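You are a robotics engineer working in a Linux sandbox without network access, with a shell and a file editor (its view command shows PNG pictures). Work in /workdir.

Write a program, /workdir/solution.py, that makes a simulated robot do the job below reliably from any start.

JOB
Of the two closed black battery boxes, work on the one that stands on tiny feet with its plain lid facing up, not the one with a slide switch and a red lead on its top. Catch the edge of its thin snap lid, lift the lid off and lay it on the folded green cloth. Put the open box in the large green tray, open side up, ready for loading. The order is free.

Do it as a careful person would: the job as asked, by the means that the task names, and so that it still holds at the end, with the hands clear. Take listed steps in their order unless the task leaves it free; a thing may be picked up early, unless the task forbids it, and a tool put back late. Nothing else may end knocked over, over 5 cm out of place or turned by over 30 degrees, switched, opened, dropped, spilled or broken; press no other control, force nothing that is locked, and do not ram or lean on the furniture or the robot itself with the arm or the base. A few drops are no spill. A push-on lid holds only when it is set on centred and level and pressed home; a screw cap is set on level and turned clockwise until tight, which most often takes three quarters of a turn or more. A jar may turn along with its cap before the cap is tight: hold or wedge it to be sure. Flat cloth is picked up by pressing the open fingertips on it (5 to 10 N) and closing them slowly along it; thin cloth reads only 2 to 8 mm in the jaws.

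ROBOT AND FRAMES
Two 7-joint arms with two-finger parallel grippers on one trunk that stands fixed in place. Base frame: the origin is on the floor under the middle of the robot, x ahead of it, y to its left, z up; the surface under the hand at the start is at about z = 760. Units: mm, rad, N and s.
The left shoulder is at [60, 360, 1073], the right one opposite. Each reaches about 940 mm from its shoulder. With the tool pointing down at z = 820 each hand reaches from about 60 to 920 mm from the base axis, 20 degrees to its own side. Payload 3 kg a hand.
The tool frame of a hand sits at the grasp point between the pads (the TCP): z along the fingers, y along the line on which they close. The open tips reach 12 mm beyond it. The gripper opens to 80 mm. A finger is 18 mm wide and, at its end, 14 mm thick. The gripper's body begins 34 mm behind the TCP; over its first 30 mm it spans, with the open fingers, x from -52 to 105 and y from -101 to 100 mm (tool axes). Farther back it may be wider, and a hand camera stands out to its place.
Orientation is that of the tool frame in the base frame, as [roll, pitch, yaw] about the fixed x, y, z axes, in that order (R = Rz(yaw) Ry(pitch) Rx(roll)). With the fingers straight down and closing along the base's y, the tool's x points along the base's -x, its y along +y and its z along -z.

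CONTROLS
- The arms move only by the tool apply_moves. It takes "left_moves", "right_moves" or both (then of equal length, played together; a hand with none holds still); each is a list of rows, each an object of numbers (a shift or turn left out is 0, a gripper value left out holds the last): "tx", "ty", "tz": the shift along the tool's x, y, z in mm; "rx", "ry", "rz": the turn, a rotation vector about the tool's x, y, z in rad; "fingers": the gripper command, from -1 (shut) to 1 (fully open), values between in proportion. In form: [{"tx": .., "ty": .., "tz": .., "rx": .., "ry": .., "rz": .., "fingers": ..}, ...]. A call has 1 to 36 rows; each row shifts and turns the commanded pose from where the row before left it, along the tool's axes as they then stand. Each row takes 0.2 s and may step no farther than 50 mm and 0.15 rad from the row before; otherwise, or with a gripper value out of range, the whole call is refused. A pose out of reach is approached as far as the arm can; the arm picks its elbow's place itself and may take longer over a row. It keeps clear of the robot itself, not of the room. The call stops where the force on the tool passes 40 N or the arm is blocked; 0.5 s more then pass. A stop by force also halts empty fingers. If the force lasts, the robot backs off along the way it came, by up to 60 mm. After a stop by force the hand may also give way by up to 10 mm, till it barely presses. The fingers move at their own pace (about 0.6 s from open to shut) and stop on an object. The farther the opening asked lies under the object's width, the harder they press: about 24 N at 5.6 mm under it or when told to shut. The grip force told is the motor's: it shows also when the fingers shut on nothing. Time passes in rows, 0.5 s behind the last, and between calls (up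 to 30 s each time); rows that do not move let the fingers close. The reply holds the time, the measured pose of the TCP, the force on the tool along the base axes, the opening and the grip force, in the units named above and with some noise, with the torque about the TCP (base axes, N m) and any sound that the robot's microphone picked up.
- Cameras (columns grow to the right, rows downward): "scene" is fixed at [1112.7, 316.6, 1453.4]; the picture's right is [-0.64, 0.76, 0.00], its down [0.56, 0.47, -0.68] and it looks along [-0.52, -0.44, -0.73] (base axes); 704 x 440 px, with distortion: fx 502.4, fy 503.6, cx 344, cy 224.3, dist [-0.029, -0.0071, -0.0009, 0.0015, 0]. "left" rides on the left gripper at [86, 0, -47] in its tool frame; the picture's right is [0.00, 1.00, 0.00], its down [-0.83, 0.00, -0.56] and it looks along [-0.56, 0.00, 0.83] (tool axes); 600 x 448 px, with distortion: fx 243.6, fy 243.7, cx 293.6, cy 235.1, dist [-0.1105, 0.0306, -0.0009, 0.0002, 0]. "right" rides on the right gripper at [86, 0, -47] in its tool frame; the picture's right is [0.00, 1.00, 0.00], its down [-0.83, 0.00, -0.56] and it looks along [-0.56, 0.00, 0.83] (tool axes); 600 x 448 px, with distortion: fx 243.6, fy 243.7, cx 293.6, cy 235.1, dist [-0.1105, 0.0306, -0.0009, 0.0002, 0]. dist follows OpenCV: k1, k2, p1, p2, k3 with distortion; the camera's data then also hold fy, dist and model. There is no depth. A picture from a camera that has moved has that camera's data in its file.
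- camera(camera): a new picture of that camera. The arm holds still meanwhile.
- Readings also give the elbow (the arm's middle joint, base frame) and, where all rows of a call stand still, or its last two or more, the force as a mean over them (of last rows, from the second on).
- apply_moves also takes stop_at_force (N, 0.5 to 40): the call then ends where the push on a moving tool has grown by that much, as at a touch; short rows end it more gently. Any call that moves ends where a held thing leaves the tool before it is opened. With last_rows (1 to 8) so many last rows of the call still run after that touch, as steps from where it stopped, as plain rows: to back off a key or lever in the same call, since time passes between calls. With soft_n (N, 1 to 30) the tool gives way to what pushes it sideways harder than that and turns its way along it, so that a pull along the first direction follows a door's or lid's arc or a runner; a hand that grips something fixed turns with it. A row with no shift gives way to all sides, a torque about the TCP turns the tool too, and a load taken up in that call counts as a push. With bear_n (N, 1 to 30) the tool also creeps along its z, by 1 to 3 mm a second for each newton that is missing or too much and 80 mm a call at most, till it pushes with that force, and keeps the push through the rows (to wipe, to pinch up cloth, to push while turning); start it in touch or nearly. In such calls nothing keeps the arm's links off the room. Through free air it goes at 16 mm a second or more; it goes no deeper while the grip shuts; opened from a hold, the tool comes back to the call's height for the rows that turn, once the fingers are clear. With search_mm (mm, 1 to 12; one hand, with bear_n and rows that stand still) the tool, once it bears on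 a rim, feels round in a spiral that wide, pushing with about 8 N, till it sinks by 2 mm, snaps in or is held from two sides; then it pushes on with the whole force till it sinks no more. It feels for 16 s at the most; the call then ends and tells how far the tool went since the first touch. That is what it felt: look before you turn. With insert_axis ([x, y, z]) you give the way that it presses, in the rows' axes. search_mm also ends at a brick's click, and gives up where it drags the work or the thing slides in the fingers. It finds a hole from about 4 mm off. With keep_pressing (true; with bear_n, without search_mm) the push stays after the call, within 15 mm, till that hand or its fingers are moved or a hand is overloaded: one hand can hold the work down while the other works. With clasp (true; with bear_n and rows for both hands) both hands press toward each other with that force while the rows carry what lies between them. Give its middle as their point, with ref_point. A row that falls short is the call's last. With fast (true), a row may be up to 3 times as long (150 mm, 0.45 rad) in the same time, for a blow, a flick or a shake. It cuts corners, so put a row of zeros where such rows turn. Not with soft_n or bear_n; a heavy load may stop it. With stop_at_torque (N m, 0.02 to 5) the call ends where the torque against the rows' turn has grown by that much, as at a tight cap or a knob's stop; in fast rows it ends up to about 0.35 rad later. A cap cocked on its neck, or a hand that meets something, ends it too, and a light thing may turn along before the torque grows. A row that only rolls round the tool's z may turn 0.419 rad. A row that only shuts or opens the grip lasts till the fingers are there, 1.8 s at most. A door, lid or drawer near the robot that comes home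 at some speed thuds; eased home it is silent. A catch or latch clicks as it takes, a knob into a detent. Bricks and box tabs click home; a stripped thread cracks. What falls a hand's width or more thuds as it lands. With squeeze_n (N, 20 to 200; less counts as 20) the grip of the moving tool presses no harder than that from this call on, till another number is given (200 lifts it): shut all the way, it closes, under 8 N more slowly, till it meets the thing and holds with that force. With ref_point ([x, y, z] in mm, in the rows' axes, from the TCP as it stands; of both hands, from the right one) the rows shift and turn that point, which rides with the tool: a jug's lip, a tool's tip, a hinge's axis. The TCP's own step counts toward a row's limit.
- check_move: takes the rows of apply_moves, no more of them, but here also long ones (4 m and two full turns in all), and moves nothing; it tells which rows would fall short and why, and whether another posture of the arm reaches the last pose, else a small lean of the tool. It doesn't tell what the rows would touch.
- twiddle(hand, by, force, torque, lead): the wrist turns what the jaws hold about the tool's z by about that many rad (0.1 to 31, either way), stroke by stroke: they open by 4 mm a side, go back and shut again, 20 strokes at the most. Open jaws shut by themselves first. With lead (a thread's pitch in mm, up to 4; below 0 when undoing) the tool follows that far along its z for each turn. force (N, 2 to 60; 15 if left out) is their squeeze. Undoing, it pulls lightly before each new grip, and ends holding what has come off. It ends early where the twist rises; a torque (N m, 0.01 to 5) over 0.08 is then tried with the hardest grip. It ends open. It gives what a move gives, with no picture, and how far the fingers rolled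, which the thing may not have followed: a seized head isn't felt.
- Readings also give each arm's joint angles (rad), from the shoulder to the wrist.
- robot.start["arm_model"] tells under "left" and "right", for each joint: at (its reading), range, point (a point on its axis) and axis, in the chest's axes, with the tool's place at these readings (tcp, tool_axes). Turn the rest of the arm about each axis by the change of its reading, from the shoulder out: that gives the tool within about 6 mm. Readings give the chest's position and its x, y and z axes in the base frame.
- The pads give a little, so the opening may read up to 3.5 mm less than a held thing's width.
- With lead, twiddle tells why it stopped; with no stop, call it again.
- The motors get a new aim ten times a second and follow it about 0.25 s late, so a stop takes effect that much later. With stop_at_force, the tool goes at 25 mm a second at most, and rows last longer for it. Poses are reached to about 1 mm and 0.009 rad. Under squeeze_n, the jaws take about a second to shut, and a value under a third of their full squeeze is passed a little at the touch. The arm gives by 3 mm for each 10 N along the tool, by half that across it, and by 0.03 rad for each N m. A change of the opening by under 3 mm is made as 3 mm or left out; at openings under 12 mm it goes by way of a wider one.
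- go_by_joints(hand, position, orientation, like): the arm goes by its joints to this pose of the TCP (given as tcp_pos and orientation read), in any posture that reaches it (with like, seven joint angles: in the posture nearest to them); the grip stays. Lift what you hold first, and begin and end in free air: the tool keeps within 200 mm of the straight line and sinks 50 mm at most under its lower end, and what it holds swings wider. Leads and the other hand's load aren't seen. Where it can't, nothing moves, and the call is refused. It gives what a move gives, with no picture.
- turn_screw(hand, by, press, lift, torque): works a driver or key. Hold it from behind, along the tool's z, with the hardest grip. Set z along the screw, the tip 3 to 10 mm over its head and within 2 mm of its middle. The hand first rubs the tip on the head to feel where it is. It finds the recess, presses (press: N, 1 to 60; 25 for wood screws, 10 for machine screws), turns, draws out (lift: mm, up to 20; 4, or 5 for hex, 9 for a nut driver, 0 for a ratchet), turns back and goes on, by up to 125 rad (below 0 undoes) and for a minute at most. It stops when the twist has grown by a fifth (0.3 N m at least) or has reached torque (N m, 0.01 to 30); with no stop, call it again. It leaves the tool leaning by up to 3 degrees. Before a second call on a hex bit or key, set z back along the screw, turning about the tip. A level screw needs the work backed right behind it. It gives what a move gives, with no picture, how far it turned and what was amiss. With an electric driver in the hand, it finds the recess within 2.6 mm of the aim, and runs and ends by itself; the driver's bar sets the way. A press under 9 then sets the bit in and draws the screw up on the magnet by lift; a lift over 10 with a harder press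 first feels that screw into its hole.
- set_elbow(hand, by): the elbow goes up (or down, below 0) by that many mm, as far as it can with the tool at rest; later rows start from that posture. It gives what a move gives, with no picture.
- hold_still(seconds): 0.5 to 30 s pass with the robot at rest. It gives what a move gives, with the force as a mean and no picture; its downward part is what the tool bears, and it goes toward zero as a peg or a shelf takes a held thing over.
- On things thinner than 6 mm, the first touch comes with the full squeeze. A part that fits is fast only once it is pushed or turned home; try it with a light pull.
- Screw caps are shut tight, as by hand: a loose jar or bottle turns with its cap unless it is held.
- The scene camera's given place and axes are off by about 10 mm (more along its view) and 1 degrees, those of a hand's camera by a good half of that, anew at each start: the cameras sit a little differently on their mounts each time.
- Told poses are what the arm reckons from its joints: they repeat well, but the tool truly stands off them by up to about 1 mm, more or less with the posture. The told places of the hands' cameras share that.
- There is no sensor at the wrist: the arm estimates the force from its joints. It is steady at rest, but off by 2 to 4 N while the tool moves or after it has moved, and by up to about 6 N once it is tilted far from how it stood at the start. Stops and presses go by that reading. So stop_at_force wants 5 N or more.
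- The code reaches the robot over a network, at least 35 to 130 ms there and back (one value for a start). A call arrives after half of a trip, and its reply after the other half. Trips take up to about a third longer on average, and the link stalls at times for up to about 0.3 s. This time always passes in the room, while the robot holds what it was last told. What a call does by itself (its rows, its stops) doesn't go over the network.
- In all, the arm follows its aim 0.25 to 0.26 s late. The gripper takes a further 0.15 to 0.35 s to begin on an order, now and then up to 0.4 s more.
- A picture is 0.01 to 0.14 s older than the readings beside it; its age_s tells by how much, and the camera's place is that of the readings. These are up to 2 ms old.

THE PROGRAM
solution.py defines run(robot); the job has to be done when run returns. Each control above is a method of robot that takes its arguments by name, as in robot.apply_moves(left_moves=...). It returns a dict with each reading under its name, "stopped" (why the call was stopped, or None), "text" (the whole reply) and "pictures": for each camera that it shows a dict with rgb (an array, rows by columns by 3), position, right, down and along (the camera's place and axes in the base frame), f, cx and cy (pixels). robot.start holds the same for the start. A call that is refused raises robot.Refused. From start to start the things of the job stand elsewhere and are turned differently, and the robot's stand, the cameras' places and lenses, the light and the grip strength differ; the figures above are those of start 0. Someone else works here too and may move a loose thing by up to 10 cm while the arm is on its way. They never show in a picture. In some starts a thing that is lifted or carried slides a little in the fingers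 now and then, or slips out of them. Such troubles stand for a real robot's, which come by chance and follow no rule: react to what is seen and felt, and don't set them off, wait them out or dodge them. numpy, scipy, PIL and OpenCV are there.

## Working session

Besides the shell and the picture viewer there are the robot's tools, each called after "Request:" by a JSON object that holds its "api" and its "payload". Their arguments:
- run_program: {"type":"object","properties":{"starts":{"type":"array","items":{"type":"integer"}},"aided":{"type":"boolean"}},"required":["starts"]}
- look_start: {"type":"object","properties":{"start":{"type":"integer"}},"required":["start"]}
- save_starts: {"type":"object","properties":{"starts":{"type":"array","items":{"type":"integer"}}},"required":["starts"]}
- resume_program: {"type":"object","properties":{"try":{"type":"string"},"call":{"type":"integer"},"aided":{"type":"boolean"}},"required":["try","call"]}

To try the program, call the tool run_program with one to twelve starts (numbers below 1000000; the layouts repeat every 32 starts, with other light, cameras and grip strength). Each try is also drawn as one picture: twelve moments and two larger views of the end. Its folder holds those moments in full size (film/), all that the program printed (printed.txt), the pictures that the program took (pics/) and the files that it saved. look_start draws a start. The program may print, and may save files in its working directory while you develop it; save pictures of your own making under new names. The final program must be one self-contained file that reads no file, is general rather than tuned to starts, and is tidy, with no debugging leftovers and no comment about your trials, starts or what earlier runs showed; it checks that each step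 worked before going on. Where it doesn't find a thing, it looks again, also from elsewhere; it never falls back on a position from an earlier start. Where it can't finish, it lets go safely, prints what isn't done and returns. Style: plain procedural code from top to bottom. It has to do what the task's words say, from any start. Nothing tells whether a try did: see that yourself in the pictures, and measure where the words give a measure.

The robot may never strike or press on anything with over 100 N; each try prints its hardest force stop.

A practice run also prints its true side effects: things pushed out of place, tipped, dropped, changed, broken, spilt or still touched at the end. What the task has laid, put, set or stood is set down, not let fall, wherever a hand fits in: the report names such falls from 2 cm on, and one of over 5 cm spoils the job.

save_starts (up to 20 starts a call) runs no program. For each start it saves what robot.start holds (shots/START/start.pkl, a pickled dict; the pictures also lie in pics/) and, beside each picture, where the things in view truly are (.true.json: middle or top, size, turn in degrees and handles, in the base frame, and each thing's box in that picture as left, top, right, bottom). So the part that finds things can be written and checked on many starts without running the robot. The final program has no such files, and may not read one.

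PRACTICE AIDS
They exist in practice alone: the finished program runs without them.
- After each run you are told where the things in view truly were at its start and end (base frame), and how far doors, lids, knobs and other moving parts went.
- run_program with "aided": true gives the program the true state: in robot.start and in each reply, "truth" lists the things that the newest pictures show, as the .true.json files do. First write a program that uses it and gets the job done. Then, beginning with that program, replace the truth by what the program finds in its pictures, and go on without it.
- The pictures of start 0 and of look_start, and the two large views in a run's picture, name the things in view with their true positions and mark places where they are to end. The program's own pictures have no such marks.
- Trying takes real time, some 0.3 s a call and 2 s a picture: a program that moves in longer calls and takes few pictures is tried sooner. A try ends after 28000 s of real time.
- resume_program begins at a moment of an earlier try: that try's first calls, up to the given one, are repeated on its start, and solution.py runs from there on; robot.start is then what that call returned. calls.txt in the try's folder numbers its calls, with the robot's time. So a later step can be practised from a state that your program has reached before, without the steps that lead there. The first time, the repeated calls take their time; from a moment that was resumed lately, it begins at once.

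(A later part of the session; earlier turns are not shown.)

Request:
{"api": "run_program", "payload": {"starts": [113,114,115,116,117,118,119,120,121,122,123,124], "aided": true}}

```text
start 113: the program ran to its end; ended at 169 s after 113 calls; force stops 0; side effects: none; picture: runs/057_start113/film.png
truly, at the start (base frame, mm): footed battery box middle [814.0, 123.0, 770.0], turned -94.0 degrees; folded cleaning cloth middle [645.0, -388.0, 770.0], turned 121.0 degrees; kit tray top [654.0, -141.0, 762.0], turned 24.0 degrees; kit tray middle [654.0, -141.0, 774.0], turned 24.0 degrees; red jumper pin middle [652.0, 277.0, 763.0], turned 162.0 degrees; red jumper wire middle [665.0, 312.0, 762.0]; red jumper wire middle [679.0, 314.0, 762.0]; alkaline battery middle [698.0, 253.0, 768.0], turned 3.0 degrees; alkaline battery middle [698.0, 239.0, 768.0], turned 3.0 degrees; black jumper wire middle [670.0, 353.0, 762.0]; purple nine volt battery middle [697.0, 216.0, 769.0], turned -89.0 degrees; orange jumper wire middle [686.0, 354.0, 762.0]; green jumper wire middle [692.0, 358.0, 762.0]; white jumper wire middle [698.0, 353.0, 762.0]; blue jumper wire middle [705.0, 358.0, 762.0]; yellow jumper wire middle [711.0, 348.0, 762.0]
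truly, at the end (base frame, mm): footed battery box middle [608.0, -155.0, 770.0], turned -91.0 degrees; folded cleaning cloth middle [645.0, -388.0, 770.0], turned 121.0 degrees; kit tray top [655.0, -142.0, 762.0], turned 22.0 degrees; propeller middle [508.0, -566.0, 804.0], turned to 0.0 degrees (shut 0.0, open 360.0); motor module middle [500.0, -560.0, 780.0], turned -90.0 degrees; lamp module middle [600.0, -560.0, 775.0], turned -90.0 degrees; red jumper wire middle [665.0, 312.0, 762.0]; red jumper pin middle [652.0, 277.0, 763.0], turned 162.0 degrees; red jumper wire middle [679.0, 314.0, 762.0]; red jumper pin middle [666.0, 251.0, 763.0], turned -80.0 degrees; footed battery box lid middle [640.0, -393.0, 781.0], turned -90.0 degrees; alkaline battery middle [698.0, 253.0, 768.0], turned 3.0 degrees; alkaline battery middle [698.0, 239.0, 768.0], turned 3.0 degrees; purple nine volt battery middle [697.0, 216.0, 769.0], turned -89.0 degrees; voltmeter module middle [700.0, -560.0, 771.0], turned -90.0 degrees; microphone board middle [747.0, 251.0, 766.0], turned -90.0 degrees
truly, parts that move: red button cap slides from 0 (shut) to 0 (open) mm: -0 at the start, -0 to -0 on the way, -0 at the end; green button cap slides from 0 (shut) to 0 (open) mm: -0 at the start, -0 to -0 on the way, -0 at the end; blue button cap slides from 0 (shut) to 0 (open) mm: -0 at the start, -0 to -0 on the way, -0 at the end; white button cap slides from 0 (shut) to 0 (open) mm: -0 at the start, -0 to -0 on the way, -0 at the end; propeller turns from 0 (shut) to 360 (open) degrees: 0 at the start, 0 to 0 on the way, 0 at the end; yellow button cap slides from 0 (shut) to 0 (open) mm: -0 at the start, -0 to -0 on the way, -0 at the end; flat battery box switch slides from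 -3 (shut) to 0 (open) mm: -0 at the start, -0 to -0 on the way, -0 at the end
Done: the lid lies on the cloth
Done: the open box stands in the tray

start 114: the program ran to its end; ended at 122 s after 81 calls; force stops 0; side effects: none; picture: runs/057_start114/film.png
truly, at the start (base frame, mm): footed battery box middle [764.0, 173.0, 770.0], turned -94.0 degrees; folded cleaning cloth middle [583.0, -340.0, 770.0], turned 46.0 degrees; kit tray top [595.0, -110.0, 762.0], turned 166.0 degrees; kit tray middle [595.0, -110.0, 774.0], turned 166.0 degrees; barrel plug middle [650.0, 153.0, 766.0], turned 123.0 degrees; red battery lead middle [665.0, 202.0, 771.0]; purple nine volt battery middle [647.0, 266.0, 769.0], turned -89.0 degrees; black battery lead middle [667.0, 204.0, 770.0]; alkaline battery middle [648.0, 289.0, 768.0], turned 3.0 degrees; alkaline battery middle [648.0, 303.0, 768.0], turned 3.0 degrees; nine volt holder middle [684.0, 175.0, 771.0], turned -99.0 degrees; flat battery box middle [689.0, 227.0, 771.0], turned 86.0 degrees; black holder lead middle [694.0, 144.0, 764.0]; red holder lead middle [695.0, 145.0, 764.0]; red jumper wire middle [615.0, 362.0, 762.0]; gas sensor middle [720.0, 252.0, 769.0], turned -92.0 degrees
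truly, at the end (base frame, mm): footed battery box middle [549.0, -91.0, 771.0], turned -121.0 degrees; folded cleaning cloth middle [583.0, -340.0, 770.0], turned 46.0 degrees; kit tray top [595.0, -110.0, 762.0], turned 166.0 degrees; propeller middle [458.0, -516.0, 804.0], turned to 0.0 degrees (shut 0.0, open 360.0); motor module middle [450.0, -510.0, 780.0], turned -90.0 degrees; lamp module middle [550.0, -510.0, 775.0], turned -90.0 degrees; red jumper pin middle [602.0, 327.0, 763.0], turned 162.0 degrees; red jumper pin middle [616.0, 301.0, 763.0], turned -80.0 degrees; red jumper wire middle [615.0, 362.0, 762.0]; black jumper pin middle [630.0, 360.0, 763.0], turned -73.0 degrees; red jumper wire middle [629.0, 364.0, 762.0]; alkaline battery middle [648.0, 303.0, 768.0], turned 3.0 degrees; orange jumper pin middle [637.0, 356.0, 763.0], turned -91.0 degrees; alkaline battery middle [648.0, 289.0, 768.0], turned 3.0 degrees; green jumper pin middle [642.0, 362.0, 763.0], turned -82.0 degrees; black jumper wire middle [620.0, 403.0, 762.0]
truly, parts that move: red button cap slides from 0 (shut) to 0 (open) mm: -0 at the start, -0 to -0 on the way, -0 at the end; green button cap slides from 0 (shut) to 0 (open) mm: -0 at the start, -0 to -0 on the way, -0 at the end; blue button cap slides from 0 (shut) to 0 (open) mm: -0 at the start, -0 to -0 on the way, -0 at the end; white button cap slides from 0 (shut) to 0 (open) mm: -0 at the start, -0 to -0 on the way, -0 at the end; propeller turns from 0 (shut) to 360 (open) degrees: 0 at the start, 0 to 0 on the way, 0 at the end; yellow button cap slides from 0 (shut) to 0 (open) mm: -0 at the start, -0 to -0 on the way, -0 at the end; flat battery box switch slides from -3 (shut) to 0 (open) mm: -0 at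 the start, -0 to -0 on the way, -0 at the end
Done: the lid lies on the cloth
Done: the open box stands in the tray

start 115: the program ran to its end; ended at 154 s after 97 calls; force stops 0; side effects: none; picture: runs/057_start115/film.png
truly, at the start (base frame, mm): footed battery box middle [764.0, 173.0, 770.0], turned -94.0 degrees; folded cleaning cloth middle [601.0, -326.0, 770.0], turned -61.0 degrees; kit tray top [575.0, -88.0, 763.0], turned 93.0 degrees; red jumper pin middle [602.0, 327.0, 763.0], turned 162.0 degrees; red jumper pin middle [616.0, 301.0, 763.0], turned -80.0 degrees; purple nine volt battery middle [647.0, 266.0, 769.0], turned -89.0 degrees; red jumper wire middle [615.0, 362.0, 762.0]; kit tray middle [575.0, -88.0, 775.0], turned 93.0 degrees; alkaline battery middle [648.0, 289.0, 768.0], turned 3.0 degrees; alkaline battery middle [648.0, 303.0, 768.0], turned 3.0 degrees; red jumper wire middle [629.0, 364.0, 762.0]; black jumper wire middle [620.0, 403.0, 762.0]; red battery lead middle [665.0, 202.0, 771.0]; black battery lead middle [667.0, 204.0, 770.0]; orange jumper wire middle [636.0, 404.0, 762.0]; red button cap middle [773.0, -223.0, 773.0], slid to -0.0 (shut 0.0, open 0.0)
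truly, at the end (base frame, mm): footed battery box middle [592.0, -70.0, 771.0], turned -133.0 degrees; folded cleaning cloth middle [601.0, -326.0, 770.0], turned -61.0 degrees; kit tray top [575.0, -88.0, 763.0], turned 93.0 degrees; propeller middle [458.0, -516.0, 804.0], turned to 0.0 degrees (shut 0.0, open 360.0); motor module middle [450.0, -510.0, 780.0], turned -90.0 degrees; lamp module middle [550.0, -510.0, 775.0], turned -90.0 degrees; red jumper pin middle [602.0, 327.0, 763.0], turned 162.0 degrees; red jumper pin middle [616.0, 301.0, 763.0], turned -80.0 degrees; alkaline battery middle [648.0, 303.0, 768.0], turned 3.0 degrees; alkaline battery middle [648.0, 289.0, 768.0], turned 3.0 degrees; purple nine volt battery middle [647.0, 266.0, 769.0], turned -89.0 degrees; voltmeter module middle [650.0, -510.0, 771.0], turned -90.0 degrees; microphone board middle [697.0, 301.0, 766.0], turned -90.0 degrees; red battery lead middle [665.0, 202.0, 771.0]; black battery lead middle [667.0, 204.0, 770.0]; footed battery box lid middle [603.0, -325.0, 781.0], turned -133.0 degrees
truly, parts that move: red button cap slides from 0 (shut) to 0 (open) mm: -0 at the start, -0 to -0 on the way, -0 at the end; green button cap slides from 0 (shut) to 0 (open) mm: -0 at the start, -0 to -0 on the way, -0 at the end; blue button cap slides from 0 (shut) to 0 (open) mm: -0 at the start, -0 to -0 on the way, -0 at the end; propeller turns from 0 (shut) to 360 (open) degrees: 0 at the start, 0 to 0 on the way, 0 at the end; yellow button cap slides from 0 (shut) to 0 (open) mm: -0 at the start, -0 to -0 on the way, -0 at the end; flat battery box switch slides from -3 (shut) to 0 (open) mm: -0 at the start, -0 to -0 on the way, -0 at the end; gas sensor trimmer turns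 from -120 (shut) to 120 (open) degrees: -0 at the start, -0 to -0 on the way, -0 at the end; microphone board trimmer turns from -120 (shut) to 120 (open) degrees: -0 at the start, -0 to -0 on the way, -0 at the end
Done: the lid lies on the cloth
Done: the open box stands in the tray

start 116: the program ran to its end; ended at 121 s after 81 calls; force stops 0; side effects: none; picture: runs/057_start116/film.png
truly, at the start (base frame, mm): footed battery box middle [864.0, 73.0, 770.0], turned -94.0 degrees; folded cleaning cloth middle [638.0, -422.0, 770.0], turned -83.0 degrees; kit tray top [699.0, -209.0, 762.0], turned -171.0 degrees; kit tray middle [699.0, -209.0, 774.0], turned -171.0 degrees; purple nine volt battery middle [747.0, 166.0, 769.0], turned -89.0 degrees; alkaline battery middle [748.0, 189.0, 768.0], turned 3.0 degrees; red jumper wire middle [715.0, 262.0, 762.0]; alkaline battery middle [748.0, 203.0, 768.0], turned 3.0 degrees; red jumper wire middle [729.0, 264.0, 762.0]; red battery lead middle [765.0, 102.0, 771.0]; black jumper wire middle [720.0, 303.0, 762.0]; black battery lead middle [767.0, 104.0, 770.0]; yellow jumper pin middle [759.0, 245.0, 763.0], turned -73.0 degrees; orange jumper wire middle [736.0, 304.0, 762.0]; barrel plug middle [750.0, 53.0, 766.0], turned 123.0 degrees; green jumper wire middle [742.0, 308.0, 762.0]
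truly, at the end (base frame, mm): footed battery box middle [651.0, -213.0, 771.0], turned -94.0 degrees; folded cleaning cloth middle [638.0, -422.0, 770.0], turned -83.0 degrees; kit tray top [699.0, -209.0, 762.0], turned -171.0 degrees; propeller middle [558.0, -616.0, 804.0], turned to 0.0 degrees (shut 0.0, open 360.0); motor module middle [550.0, -610.0, 780.0], turned -90.0 degrees; footed battery box lid middle [636.0, -421.0, 781.0], turned -94.0 degrees; lamp module middle [650.0, -610.0, 775.0], turned -90.0 degrees; red jumper wire middle [715.0, 262.0, 762.0]; red jumper wire middle [729.0, 264.0, 762.0]; yellow jumper pin middle [759.0, 245.0, 763.0], turned -73.0 degrees; alkaline battery middle [748.0, 203.0, 768.0], turned 3.0 degrees; alkaline battery middle [748.0, 189.0, 768.0], turned 3.0 degrees; purple nine volt battery middle [747.0, 166.0, 769.0], turned -89.0 degrees; voltmeter module middle [750.0, -610.0, 771.0], turned -90.0 degrees; microphone board middle [797.0, 200.0, 766.0], turned -90.0 degrees; digit display middle [827.0, 201.0, 767.0], turned -93.0 degrees
truly, parts that move: propeller turns from 0 (shut) to 360 (open) degrees: 0 at the start, 0 to 0 on the way, 0 at the end; yellow button cap slides from 0 (shut) to 0 (open) mm: -0 at the start, -0 to -0 on the way, -0 at the end; flat battery box switch slides from -3 (shut) to 0 (open) mm: -0 at the start, -0 to -0 on the way, -0 at the end; red button cap slides from 0 (shut) to 0 (open) mm: -0 at the start, -0 to -0 on the way, -0 at the end; green button cap slides from 0 (shut) to 0 (open) mm: -0 at the start, -0 to -0 on the way, -0 at the end; blue button cap slides from 0 (shut) to 0 (open) mm: -0 at the start, -0 to -0 on the way, -0 at the end; white button cap slides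 from 0 (shut) to 0 (open) mm: -0 at the start, -0 to -0 on the way, -0 at the end
Done: the lid lies on the cloth
Done: the open box stands in the tray

start 117: the program ran to its end; ended at 134 s after 83 calls; force stops 0; side effects: none; picture: runs/057_start117/film.png
truly, at the start (base frame, mm): footed battery box middle [864.0, 123.0, 770.0], turned -94.0 degrees; folded cleaning cloth middle [670.0, -369.0, 770.0], turned -71.0 degrees; kit tray top [633.0, -140.0, 763.0], turned -90.0 degrees; kit tray middle [633.0, -140.0, 775.0], turned -90.0 degrees; red jumper wire middle [715.0, 312.0, 762.0]; black jumper wire middle [720.0, 353.0, 762.0]; red jumper wire middle [729.0, 314.0, 762.0]; alkaline battery middle [748.0, 253.0, 768.0], turned 3.0 degrees; orange jumper wire middle [736.0, 354.0, 762.0]; alkaline battery middle [748.0, 239.0, 768.0], turned 3.0 degrees; green jumper wire middle [742.0, 358.0, 762.0]; purple nine volt battery middle [747.0, 216.0, 769.0], turned -89.0 degrees; white jumper wire middle [748.0, 353.0, 762.0]; blue jumper wire middle [755.0, 358.0, 762.0]; yellow jumper wire middle [761.0, 348.0, 762.0]; microphone board middle [797.0, 250.0, 766.0], turned -90.0 degrees
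truly, at the end (base frame, mm): footed battery box middle [630.0, -93.0, 772.0], turned 179.0 degrees; folded cleaning cloth middle [670.0, -369.0, 770.0], turned -71.0 degrees; kit tray top [633.0, -141.0, 763.0], turned -90.0 degrees; propeller middle [558.0, -566.0, 804.0], turned to 0.0 degrees (shut 0.0, open 360.0); motor module middle [550.0, -560.0, 780.0], turned -90.0 degrees; lamp module middle [650.0, -560.0, 775.0], turned -90.0 degrees; footed battery box lid middle [671.0, -367.0, 781.0], turned 179.0 degrees; alkaline battery middle [748.0, 253.0, 768.0], turned 3.0 degrees; alkaline battery middle [748.0, 239.0, 768.0], turned 3.0 degrees; purple nine volt battery middle [747.0, 216.0, 769.0], turned -89.0 degrees; voltmeter module middle [750.0, -560.0, 771.0], turned -90.0 degrees; microphone board middle [797.0, 250.0, 766.0], turned -90.0 degrees; red battery lead middle [765.0, 152.0, 771.0]; black battery lead middle [767.0, 154.0, 770.0]; line sensor middle [832.0, 318.0, 765.0], turned -83.0 degrees; digit display middle [827.0, 251.0, 767.0], turned -93.0 degrees
truly, parts that move: red button cap slides from 0 (shut) to 0 (open) mm: -0 at the start, -0 to -0 on the way, -0 at the end; propeller turns from 0 (shut) to 360 (open) degrees: 0 at the start, 0 to 0 on the way, 0 at the end; yellow button cap slides from 0 (shut) to 0 (open) mm: -0 at the start, -0 to -0 on the way, -0 at the end; flat battery box switch slides from -3 (shut) to 0 (open) mm: -0 at the start, -0 to -0 on the way, -0 at the end; microphone board trimmer turns from -120 (shut) to 120 (open) degrees: -0 at the start, -0 to -0 on the way, -0 at the end; green button cap slides from 0 (shut) to 0 (open) mm: -0 at the start, -0 to -0 on the way, -0 at the end; white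 button cap slides from 0 (shut) to 0 (open) mm: -0 at the start, -0 to -0 on the way, -0 at the end; blue button cap slides from 0 (shut) to 0 (open) mm: -0 at the start, -0 to -0 on the way, -0 at the end
Done: the lid lies on the cloth
Done: the open box stands in the tray

start 118: the program ran to its end; ended at 219 s after 155 calls; force stops 0; side effects: none; picture: runs/057_start118/film.png
truly, at the start (base frame, mm): footed battery box middle [764.0, 173.0, 770.0], turned -94.0 degrees; folded cleaning cloth middle [541.0, -343.0, 770.0], turned 157.0 degrees; kit tray top [590.0, -65.0, 762.0], turned 3.0 degrees; red jumper wire middle [615.0, 362.0, 762.0]; purple nine volt battery middle [647.0, 266.0, 769.0], turned -89.0 degrees; alkaline battery middle [648.0, 303.0, 768.0], turned 3.0 degrees; alkaline battery middle [648.0, 289.0, 768.0], turned 3.0 degrees; red jumper wire middle [629.0, 364.0, 762.0]; black jumper wire middle [620.0, 403.0, 762.0]; orange jumper wire middle [636.0, 404.0, 762.0]; red battery lead middle [665.0, 202.0, 771.0]; black battery lead middle [667.0, 204.0, 770.0]; kit tray middle [590.0, -65.0, 774.0], turned 3.0 degrees; green jumper wire middle [642.0, 408.0, 762.0]; white jumper wire middle [648.0, 403.0, 762.0]; blue jumper wire middle [655.0, 408.0, 762.0]
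truly, at the end (base frame, mm): footed battery box middle [542.0, -61.0, 771.0], turned -103.0 degrees; folded cleaning cloth middle [541.0, -343.0, 770.0], turned 157.0 degrees; kit tray top [591.0, -65.0, 762.0], turned 3.0 degrees; propeller middle [458.0, -516.0, 804.0], turned to 0.0 degrees (shut 0.0, open 360.0); motor module middle [450.0, -510.0, 780.0], turned -90.0 degrees; lamp module middle [550.0, -510.0, 775.0], turned -90.0 degrees; red jumper pin middle [602.0, 327.0, 763.0], turned 162.0 degrees; red jumper pin middle [616.0, 301.0, 763.0], turned -80.0 degrees; red jumper wire middle [615.0, 362.0, 762.0]; red jumper wire middle [629.0, 364.0, 762.0]; alkaline battery middle [648.0, 303.0, 768.0], turned 3.0 degrees; alkaline battery middle [648.0, 289.0, 768.0], turned 3.0 degrees; purple nine volt battery middle [647.0, 266.0, 769.0], turned -89.0 degrees; voltmeter module middle [650.0, -510.0, 771.0], turned -90.0 degrees; footed battery box lid middle [540.0, -339.0, 781.0], turned -103.0 degrees; microphone board middle [697.0, 301.0, 766.0], turned -90.0 degrees
truly, parts that move: red button cap slides from 0 (shut) to 0 (open) mm: -0 at the start, -0 to -0 on the way, -0 at the end; green button cap slides from 0 (shut) to 0 (open) mm: -0 at the start, -0 to -0 on the way, -0 at the end; blue button cap slides from 0 (shut) to 0 (open) mm: -0 at the start, -0 to -0 on the way, -0 at the end; white button cap slides from 0 (shut) to 0 (open) mm: -0 at the start, -0 to -0 on the way, -0 at the end; propeller turns from 0 (shut) to 360 (open) degrees: 0 at the start, 0 to 0 on the way, 0 at the end; yellow button cap slides from 0 (shut) to 0 (open) mm: -0 at the start, -0 to -0 on the way, -0 at the end; flat battery box switch slides from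 -3 (shut) to 0 (open) mm: -0 at the start, -0 to -0 on the way, -0 at the end
Done: the lid lies on the cloth
Done: the open box stands in the tray

start 119: the program ran to its end; ended at 129 s after 81 calls; force stops 0; side effects: none; picture: runs/057_start119/film.png
truly, at the start (base frame, mm): footed battery box middle [864.0, 123.0, 770.0], turned -94.0 degrees; folded cleaning cloth middle [702.0, -411.0, 770.0], turned -90.0 degrees; kit tray top [695.0, -176.0, 762.0], turned 19.0 degrees; red jumper pin middle [716.0, 251.0, 763.0], turned -80.0 degrees; red jumper pin middle [702.0, 277.0, 763.0], turned 162.0 degrees; purple nine volt battery middle [747.0, 216.0, 769.0], turned -89.0 degrees; alkaline battery middle [748.0, 239.0, 768.0], turned 3.0 degrees; alkaline battery middle [748.0, 253.0, 768.0], turned 3.0 degrees; kit tray middle [695.0, -176.0, 774.0], turned 19.0 degrees; red jumper wire middle [715.0, 312.0, 762.0]; red battery lead middle [765.0, 152.0, 771.0]; black battery lead middle [767.0, 154.0, 770.0]; red jumper wire middle [729.0, 314.0, 762.0]; barrel plug middle [750.0, 103.0, 766.0], turned 123.0 degrees; flat battery box middle [789.0, 177.0, 771.0], turned 86.0 degrees; black jumper wire middle [720.0, 353.0, 762.0]
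truly, at the end (base frame, mm): footed battery box middle [649.0, -187.0, 771.0], turned -91.0 degrees; folded cleaning cloth middle [702.0, -411.0, 770.0], turned -90.0 degrees; kit tray top [696.0, -176.0, 762.0], turned 19.0 degrees; propeller middle [558.0, -566.0, 804.0], turned to 0.0 degrees (shut 0.0, open 360.0); motor module middle [550.0, -560.0, 780.0], turned -90.0 degrees; lamp module middle [650.0, -560.0, 775.0], turned -90.0 degrees; red jumper pin middle [702.0, 277.0, 763.0], turned 162.0 degrees; red jumper wire middle [715.0, 312.0, 762.0]; red jumper pin middle [716.0, 251.0, 763.0], turned -80.0 degrees; red jumper wire middle [729.0, 314.0, 762.0]; footed battery box lid middle [701.0, -408.0, 781.0], turned -91.0 degrees; alkaline battery middle [748.0, 253.0, 768.0], turned 3.0 degrees; alkaline battery middle [748.0, 239.0, 768.0], turned 3.0 degrees; purple nine volt battery middle [747.0, 216.0, 769.0], turned -89.0 degrees; voltmeter module middle [750.0, -560.0, 771.0], turned -90.0 degrees; microphone board middle [797.0, 250.0, 766.0], turned -90.0 degrees
truly, parts that move: propeller turns from 0 (shut) to 360 (open) degrees: 0 at the start, 0 to 0 on the way, 0 at the end; yellow button cap slides from 0 (shut) to 0 (open) mm: -0 at the start, -0 to -0 on the way, -0 at the end; flat battery box switch slides from -3 (shut) to 0 (open) mm: -0 at the start, -0 to -0 on the way, -0 at the end; red button cap slides from 0 (shut) to 0 (open) mm: -0 at the start, -0 to -0 on the way, -0 at the end; green button cap slides from 0 (shut) to 0 (open) mm: -0 at the start, -0 to -0 on the way, -0 at the end; blue button cap slides from 0 (shut) to 0 (open) mm: -0 at the start, -0 to -0 on the way, -0 at the end; white button cap slides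 from 0 (shut) to 0 (open) mm: -0 at the start, -0 to -0 on the way, -0 at the end
Done: the lid lies on the cloth
Done: the open box stands in the tray

start 120: the program ran to its end; ended at 135 s after 83 calls; force stops 0; side effects: none; picture: runs/057_start120/film.png
truly, at the start (base frame, mm): footed battery box middle [814.0, 123.0, 770.0], turned -94.0 degrees; folded cleaning cloth middle [583.0, -399.0, 770.0], turned -171.0 degrees; kit tray top [698.0, -115.0, 763.0], turned -172.0 degrees; kit tray middle [698.0, -115.0, 775.0], turned -172.0 degrees; pliers middle [643.0, 758.0, 768.0], turned -85.0 degrees; red button cap middle [823.0, -273.0, 773.0], slid to -0.0 (shut 0.0, open 0.0); green button cap middle [831.0, -293.0, 773.0], slid to -0.0 (shut 0.0, open 0.0); blue button cap middle [853.0, -278.0, 773.0], slid to -0.0 (shut 0.0, open 0.0); buttons tray middle [840.0, -300.0, 767.0], turned -90.0 degrees; white button cap middle [848.0, -325.0, 773.0], slid to -0.0 (shut 0.0, open 0.0); black probe lead middle [699.0, 590.0, 766.0]; worn grey nine volt battery middle [871.0, -130.0, 768.0], turned -76.0 degrees; propeller middle [508.0, -566.0, 804.0], turned to 0.0 degrees (shut 0.0, open 360.0); red probe lead middle [699.0, 529.0, 766.0]; motor module middle [500.0, -560.0, 780.0], turned -90.0 degrees; barrel plug middle [700.0, 103.0, 766.0], turned 115.0 degrees
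truly, at the end (base frame, mm): footed battery box middle [648.0, -118.0, 771.0], turned -97.0 degrees; folded cleaning cloth middle [583.0, -399.0, 770.0], turned -171.0 degrees; kit tray top [698.0, -116.0, 763.0], turned -172.0 degrees; propeller middle [508.0, -566.0, 804.0], turned to 0.0 degrees (shut 0.0, open 360.0); motor module middle [500.0, -560.0, 780.0], turned -90.0 degrees; footed battery box lid middle [580.0, -398.0, 781.0], turned -97.0 degrees; lamp module middle [600.0, -560.0, 775.0], turned -90.0 degrees; red jumper wire middle [665.0, 312.0, 762.0]; red jumper pin middle [652.0, 277.0, 763.0], turned 162.0 degrees; red jumper wire middle [679.0, 314.0, 762.0]; red jumper pin middle [666.0, 251.0, 763.0], turned -80.0 degrees; alkaline battery middle [698.0, 253.0, 768.0], turned 3.0 degrees; alkaline battery middle [698.0, 239.0, 768.0], turned 3.0 degrees; purple nine volt battery middle [697.0, 216.0, 769.0], turned -89.0 degrees; voltmeter module middle [700.0, -560.0, 771.0], turned -90.0 degrees; microphone board middle [747.0, 250.0, 766.0], turned -90.0 degrees
truly, parts that move: red button cap slides from 0 (shut) to 0 (open) mm: -0 at the start, -0 to -0 on the way, -0 at the end; green button cap slides from 0 (shut) to 0 (open) mm: -0 at the start, -0 to -0 on the way, -0 at the end; blue button cap slides from 0 (shut) to 0 (open) mm: -0 at the start, -0 to -0 on the way, -0 at the end; white button cap slides from 0 (shut) to 0 (open) mm: -0 at the start, -0 to -0 on the way, -0 at the end; propeller turns from 0 (shut) to 360 (open) degrees: 0 at the start, 0 to 0 on the way, 0 at the end; yellow button cap slides from 0 (shut) to 0 (open) mm: -0 at the start, -0 to -0 on the way, -0 at the end; flat battery box switch slides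 from -3 (shut) to 0 (open) mm: -0 at the start, -0 to -0 on the way, -0 at the end
Done: the lid lies on the cloth
Done: the open box stands in the tray

start 121: the program ran to its end; ended at 137 s after 87 calls; force stops 0; side effects: none; picture: runs/057_start121/film.png
truly, at the start (base frame, mm): footed battery box middle [814.0, 123.0, 770.0], turned -94.0 degrees; folded cleaning cloth middle [653.0, -385.0, 770.0], turned -62.0 degrees; kit tray top [617.0, -128.0, 763.0], turned -109.0 degrees; kit tray middle [617.0, -128.0, 775.0], turned -109.0 degrees; purple nine volt battery middle [697.0, 216.0, 769.0], turned -89.0 degrees; alkaline battery middle [698.0, 239.0, 768.0], turned 3.0 degrees; alkaline battery middle [698.0, 253.0, 768.0], turned 3.0 degrees; red jumper wire middle [665.0, 312.0, 762.0]; red jumper wire middle [679.0, 314.0, 762.0]; red battery lead middle [715.0, 152.0, 771.0]; black battery lead middle [717.0, 154.0, 770.0]; barrel plug middle [700.0, 103.0, 766.0], turned 105.0 degrees; black jumper wire middle [670.0, 353.0, 762.0]; orange jumper wire middle [686.0, 354.0, 762.0]; flat battery box middle [739.0, 177.0, 771.0], turned 86.0 degrees; green jumper wire middle [692.0, 358.0, 762.0]
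truly, at the end (base frame, mm): footed battery box middle [626.0, -82.0, 772.0], turned 180.0 degrees; folded cleaning cloth middle [653.0, -385.0, 770.0], turned -62.0 degrees; kit tray top [617.0, -128.0, 763.0], turned -109.0 degrees; propeller middle [508.0, -566.0, 804.0], turned to 0.0 degrees (shut 0.0, open 360.0); motor module middle [500.0, -560.0, 780.0], turned -90.0 degrees; lamp module middle [600.0, -560.0, 775.0], turned -90.0 degrees; red jumper wire middle [665.0, 312.0, 762.0]; black jumper wire middle [670.0, 353.0, 762.0]; red jumper wire middle [679.0, 314.0, 762.0]; orange jumper wire middle [686.0, 354.0, 762.0]; green jumper wire middle [692.0, 358.0, 762.0]; white jumper wire middle [698.0, 353.0, 762.0]; blue jumper wire middle [705.0, 358.0, 762.0]; footed battery box lid middle [653.0, -383.0, 781.0], turned 179.0 degrees; alkaline battery middle [698.0, 253.0, 768.0], turned 3.0 degrees; yellow jumper wire middle [711.0, 348.0, 762.0]
truly, parts that move: red button cap slides from 0 (shut) to 0 (open) mm: -0 at the start, -0 to -0 on the way, -0 at the end; green button cap slides from 0 (shut) to 0 (open) mm: -0 at the start, -0 to -0 on the way, -0 at the end; blue button cap slides from 0 (shut) to 0 (open) mm: -0 at the start, -0 to -0 on the way, -0 at the end; white button cap slides from 0 (shut) to 0 (open) mm: -0 at the start, -0 to -0 on the way, -0 at the end; propeller turns from 0 (shut) to 360 (open) degrees: 0 at the start, 0 to 0 on the way, 0 at the end; yellow button cap slides from 0 (shut) to 0 (open) mm: -0 at the start, -0 to -0 on the way, -0 at the end; flat battery box switch slides from -3 (shut) to 0 (open) mm: -0 at the start, -0 to -0 on the way, -0 at the end; microphone board trimmer turns from -120 (shut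) to 120 (open) degrees: -0 at the start, -0 to -0 on the way, -0 at the end
Done: the lid lies on the cloth
Done: the open box stands in the tray

start 122: the program ran to its end; ended at 138 s after 86 calls; force stops 0; side effects: none; picture: runs/057_start122/film.png
truly, at the start (base frame, mm): footed battery box middle [814.0, 123.0, 770.0], turned -94.0 degrees; folded cleaning cloth middle [644.0, -377.0, 770.0], turned 126.0 degrees; kit tray top [697.0, -132.0, 762.0], turned -16.0 degrees; red jumper wire middle [665.0, 312.0, 762.0]; alkaline battery middle [698.0, 253.0, 768.0], turned 3.0 degrees; red jumper wire middle [679.0, 314.0, 762.0]; alkaline battery middle [698.0, 239.0, 768.0], turned 3.0 degrees; black jumper wire middle [670.0, 353.0, 762.0]; purple nine volt battery middle [697.0, 216.0, 769.0], turned -89.0 degrees; orange jumper wire middle [686.0, 354.0, 762.0]; green jumper wire middle [692.0, 358.0, 762.0]; white jumper wire middle [698.0, 353.0, 762.0]; yellow jumper wire middle [711.0, 348.0, 762.0]; blue jumper wire middle [705.0, 358.0, 762.0]; microphone board middle [747.0, 251.0, 766.0], turned -90.0 degrees; red battery lead middle [715.0, 152.0, 771.0]
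truly, at the end (base frame, mm): footed battery box middle [652.0, -119.0, 771.0], turned -121.0 degrees; folded cleaning cloth middle [644.0, -377.0, 770.0], turned 126.0 degrees; kit tray top [697.0, -132.0, 762.0], turned -15.0 degrees; propeller middle [508.0, -566.0, 804.0], turned to 0.0 degrees (shut 0.0, open 360.0); motor module middle [500.0, -560.0, 780.0], turned -90.0 degrees; lamp module middle [600.0, -560.0, 775.0], turned -90.0 degrees; red jumper wire middle [665.0, 312.0, 762.0]; red jumper pin middle [652.0, 277.0, 763.0], turned 162.0 degrees; black jumper wire middle [670.0, 353.0, 762.0]; red jumper wire middle [679.0, 314.0, 762.0]; orange jumper wire middle [686.0, 354.0, 762.0]; green jumper pin middle [692.0, 312.0, 763.0], turned -82.0 degrees; green jumper wire middle [692.0, 358.0, 762.0]; blue jumper pin middle [701.0, 312.0, 763.0], turned -77.0 degrees; white jumper wire middle [698.0, 353.0, 762.0]; footed battery box lid middle [639.0, -376.0, 781.0], turned -121.0 degrees
truly, parts that move: red button cap slides from 0 (shut) to 0 (open) mm: -0 at the start, -0 to -0 on the way, -0 at the end; green button cap slides from 0 (shut) to 0 (open) mm: -0 at the start, -0 to -0 on the way, -0 at the end; blue button cap slides from 0 (shut) to 0 (open) mm: -0 at the start, -0 to -0 on the way, -0 at the end; propeller turns from 0 (shut) to 360 (open) degrees: 0 at the start, 0 to 0 on the way, 0 at the end; yellow button cap slides from 0 (shut) to 0 (open) mm: -0 at the start, -0 to -0 on the way, -0 at the end; flat battery box switch slides from -3 (shut) to 0 (open) mm: -0 at the start, -0 to -0 on the way, -0 at the end; white button cap slides from 0 (shut) to 0 (open) mm: -0 at the start, -0 to -0 on the way, -0 at the end
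Done: the lid lies on the cloth
Done: the open box stands in the tray

start 123: the program ran to its end; ended at 132 s after 87 calls; force stops 0; side effects: none; picture: runs/057_start123/film.png
truly, at the start (base frame, mm): footed battery box middle [864.0, 123.0, 770.0], turned -94.0 degrees; folded cleaning cloth middle [684.0, -391.0, 770.0], turned -101.0 degrees; kit tray top [756.0, -136.0, 763.0], turned -21.0 degrees; red jumper pin middle [702.0, 277.0, 763.0], turned 162.0 degrees; red jumper wire middle [715.0, 312.0, 762.0]; black jumper pin middle [730.0, 310.0, 763.0], turned -73.0 degrees; red jumper wire middle [729.0, 314.0, 762.0]; alkaline battery middle [748.0, 253.0, 768.0], turned 3.0 degrees; black jumper wire middle [720.0, 353.0, 762.0]; orange jumper pin middle [737.0, 306.0, 763.0], turned -91.0 degrees; alkaline battery middle [748.0, 239.0, 768.0], turned 3.0 degrees; purple nine volt battery middle [747.0, 216.0, 769.0], turned -89.0 degrees; green jumper pin middle [742.0, 312.0, 763.0], turned -82.0 degrees; white jumper pin middle [748.0, 306.0, 763.0], turned -79.0 degrees; orange jumper wire middle [736.0, 354.0, 762.0]; yellow jumper pin middle [759.0, 295.0, 763.0], turned -73.0 degrees
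truly, at the end (base frame, mm): footed battery box middle [712.0, -112.0, 771.0], turned -127.0 degrees; folded cleaning cloth middle [684.0, -391.0, 770.0], turned -101.0 degrees; kit tray top [756.0, -136.0, 763.0], turned -21.0 degrees; propeller middle [558.0, -566.0, 804.0], turned to 0.0 degrees (shut 0.0, open 360.0); motor module middle [550.0, -560.0, 780.0], turned -90.0 degrees; lamp module middle [650.0, -560.0, 775.0], turned -90.0 degrees; red jumper pin middle [702.0, 277.0, 763.0], turned 162.0 degrees; red jumper wire middle [715.0, 312.0, 762.0]; black jumper wire middle [720.0, 353.0, 762.0]; black jumper pin middle [730.0, 310.0, 763.0], turned -73.0 degrees; footed battery box lid middle [680.0, -388.0, 781.0], turned -127.0 degrees; red jumper wire middle [729.0, 314.0, 762.0]; orange jumper pin middle [737.0, 306.0, 763.0], turned -91.0 degrees; green jumper pin middle [742.0, 312.0, 763.0], turned -82.0 degrees; white jumper pin middle [748.0, 306.0, 763.0], turned -79.0 degrees; alkaline battery middle [748.0, 253.0, 768.0], turned 3.0 degrees
truly, parts that move: propeller turns from 0 (shut) to 360 (open) degrees: 0 at the start, 0 to 0 on the way, 0 at the end; yellow button cap slides from 0 (shut) to 0 (open) mm: -0 at the start, -0 to -0 on the way, -0 at the end; flat battery box switch slides from -3 (shut) to 0 (open) mm: -0 at the start, -0 to -0 on the way, -0 at the end; red button cap slides from 0 (shut) to 0 (open) mm: -0 at the start, -0 to -0 on the way, -0 at the end; blue button cap slides from 0 (shut) to 0 (open) mm: -0 at the start, -0 to -0 on the way, -0 at the end; green button cap slides from 0 (shut) to 0 (open) mm: -0 at the start, -0 to -0 on the way, -0 at the end; white button cap slides from 0 (shut) to 0 (open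) mm: -0 at the start, -0 to -0 on the way, -0 at the end
Done: the lid lies on the cloth
Done: the open box stands in the tray

start 124: the program ran to its end; ended at 969 s after 718 calls; force stops 0; side effects: box a tipped; picture: runs/057_start124/film.png
truly, at the start (base frame, mm): footed battery box middle [864.0, 73.0, 770.0], turned -94.0 degrees; folded cleaning cloth middle [656.0, -447.0, 770.0], turned -116.0 degrees; kit tray top [689.0, -171.0, 763.0], turned -27.0 degrees; purple nine volt battery middle [747.0, 166.0, 769.0], turned -89.0 degrees; alkaline battery middle [748.0, 189.0, 768.0], turned 3.0 degrees; alkaline battery middle [748.0, 203.0, 768.0], turned 3.0 degrees; red jumper wire middle [715.0, 262.0, 762.0]; red jumper wire middle [729.0, 264.0, 762.0]; red battery lead middle [765.0, 102.0, 771.0]; black battery lead middle [767.0, 104.0, 770.0]; black jumper wire middle [720.0, 303.0, 762.0]; flat battery box middle [789.0, 127.0, 771.0], turned 86.0 degrees; microphone board middle [797.0, 200.0, 766.0], turned -90.0 degrees; barrel plug middle [750.0, 53.0, 766.0], turned 106.0 degrees; orange jumper wire middle [736.0, 304.0, 762.0]; green jumper wire middle [742.0, 308.0, 762.0]
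truly, at the end (base frame, mm): footed battery box middle [643.0, -501.0, 797.0], turned 2.0 degrees; folded cleaning cloth middle [656.0, -448.0, 770.0], turned -115.0 degrees; kit tray top [693.0, -174.0, 763.0], turned -26.0 degrees; red battery lead middle [608.0, -492.0, 793.0]; black battery lead middle [610.0, -495.0, 793.0]; propeller middle [558.0, -616.0, 804.0], turned to 0.0 degrees (shut 0.0, open 360.0); motor module middle [550.0, -610.0, 780.0], turned -90.0 degrees; footed battery box lid middle [656.0, -443.0, 781.0], turned -133.0 degrees; lamp module middle [650.0, -610.0, 775.0], turned -90.0 degrees; red jumper wire middle [715.0, 262.0, 762.0]; alkaline battery middle [748.0, 203.0, 768.0], turned 3.0 degrees; alkaline battery middle [748.0, 189.0, 768.0], turned 3.0 degrees; red probe lead middle [749.0, 479.0, 766.0]; purple nine volt battery middle [747.0, 166.0, 769.0], turned -89.0 degrees; voltmeter module middle [750.0, -610.0, 771.0], turned -90.0 degrees; microphone board middle [797.0, 201.0, 766.0], turned -90.0 degrees
truly, parts that move: propeller turns from 0 (shut) to 360 (open) degrees: 0 at the start, 0 to 0 on the way, 0 at the end; yellow button cap slides from 0 (shut) to 0 (open) mm: -0 at the start, -0 to -0 on the way, -0 at the end; flat battery box switch slides from -3 (shut) to 0 (open) mm: -0 at the start, -0 to -0 on the way, -0 at the end; red button cap slides from 0 (shut) to 0 (open) mm: -0 at the start, -0 to -0 on the way, -0 at the end; green button cap slides from 0 (shut) to 0 (open) mm: -0 at the start, -0 to -0 on the way, -0 at the end; blue button cap slides from 0 (shut) to 0 (open) mm: -0 at the start, -0 to -0 on the way, -0 at the end; white button cap slides from 0 (shut) to 0 (open) mm: -0 at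 the start, -0 to -0 on the way, -0 at the end; meter dial turns from -50 (shut) to 50 (open) degrees: -50 at the start, -50 to -50 on the way, -50 at the end
Done: the lid lies on the cloth
NOT done: the open box stands in the tray
```

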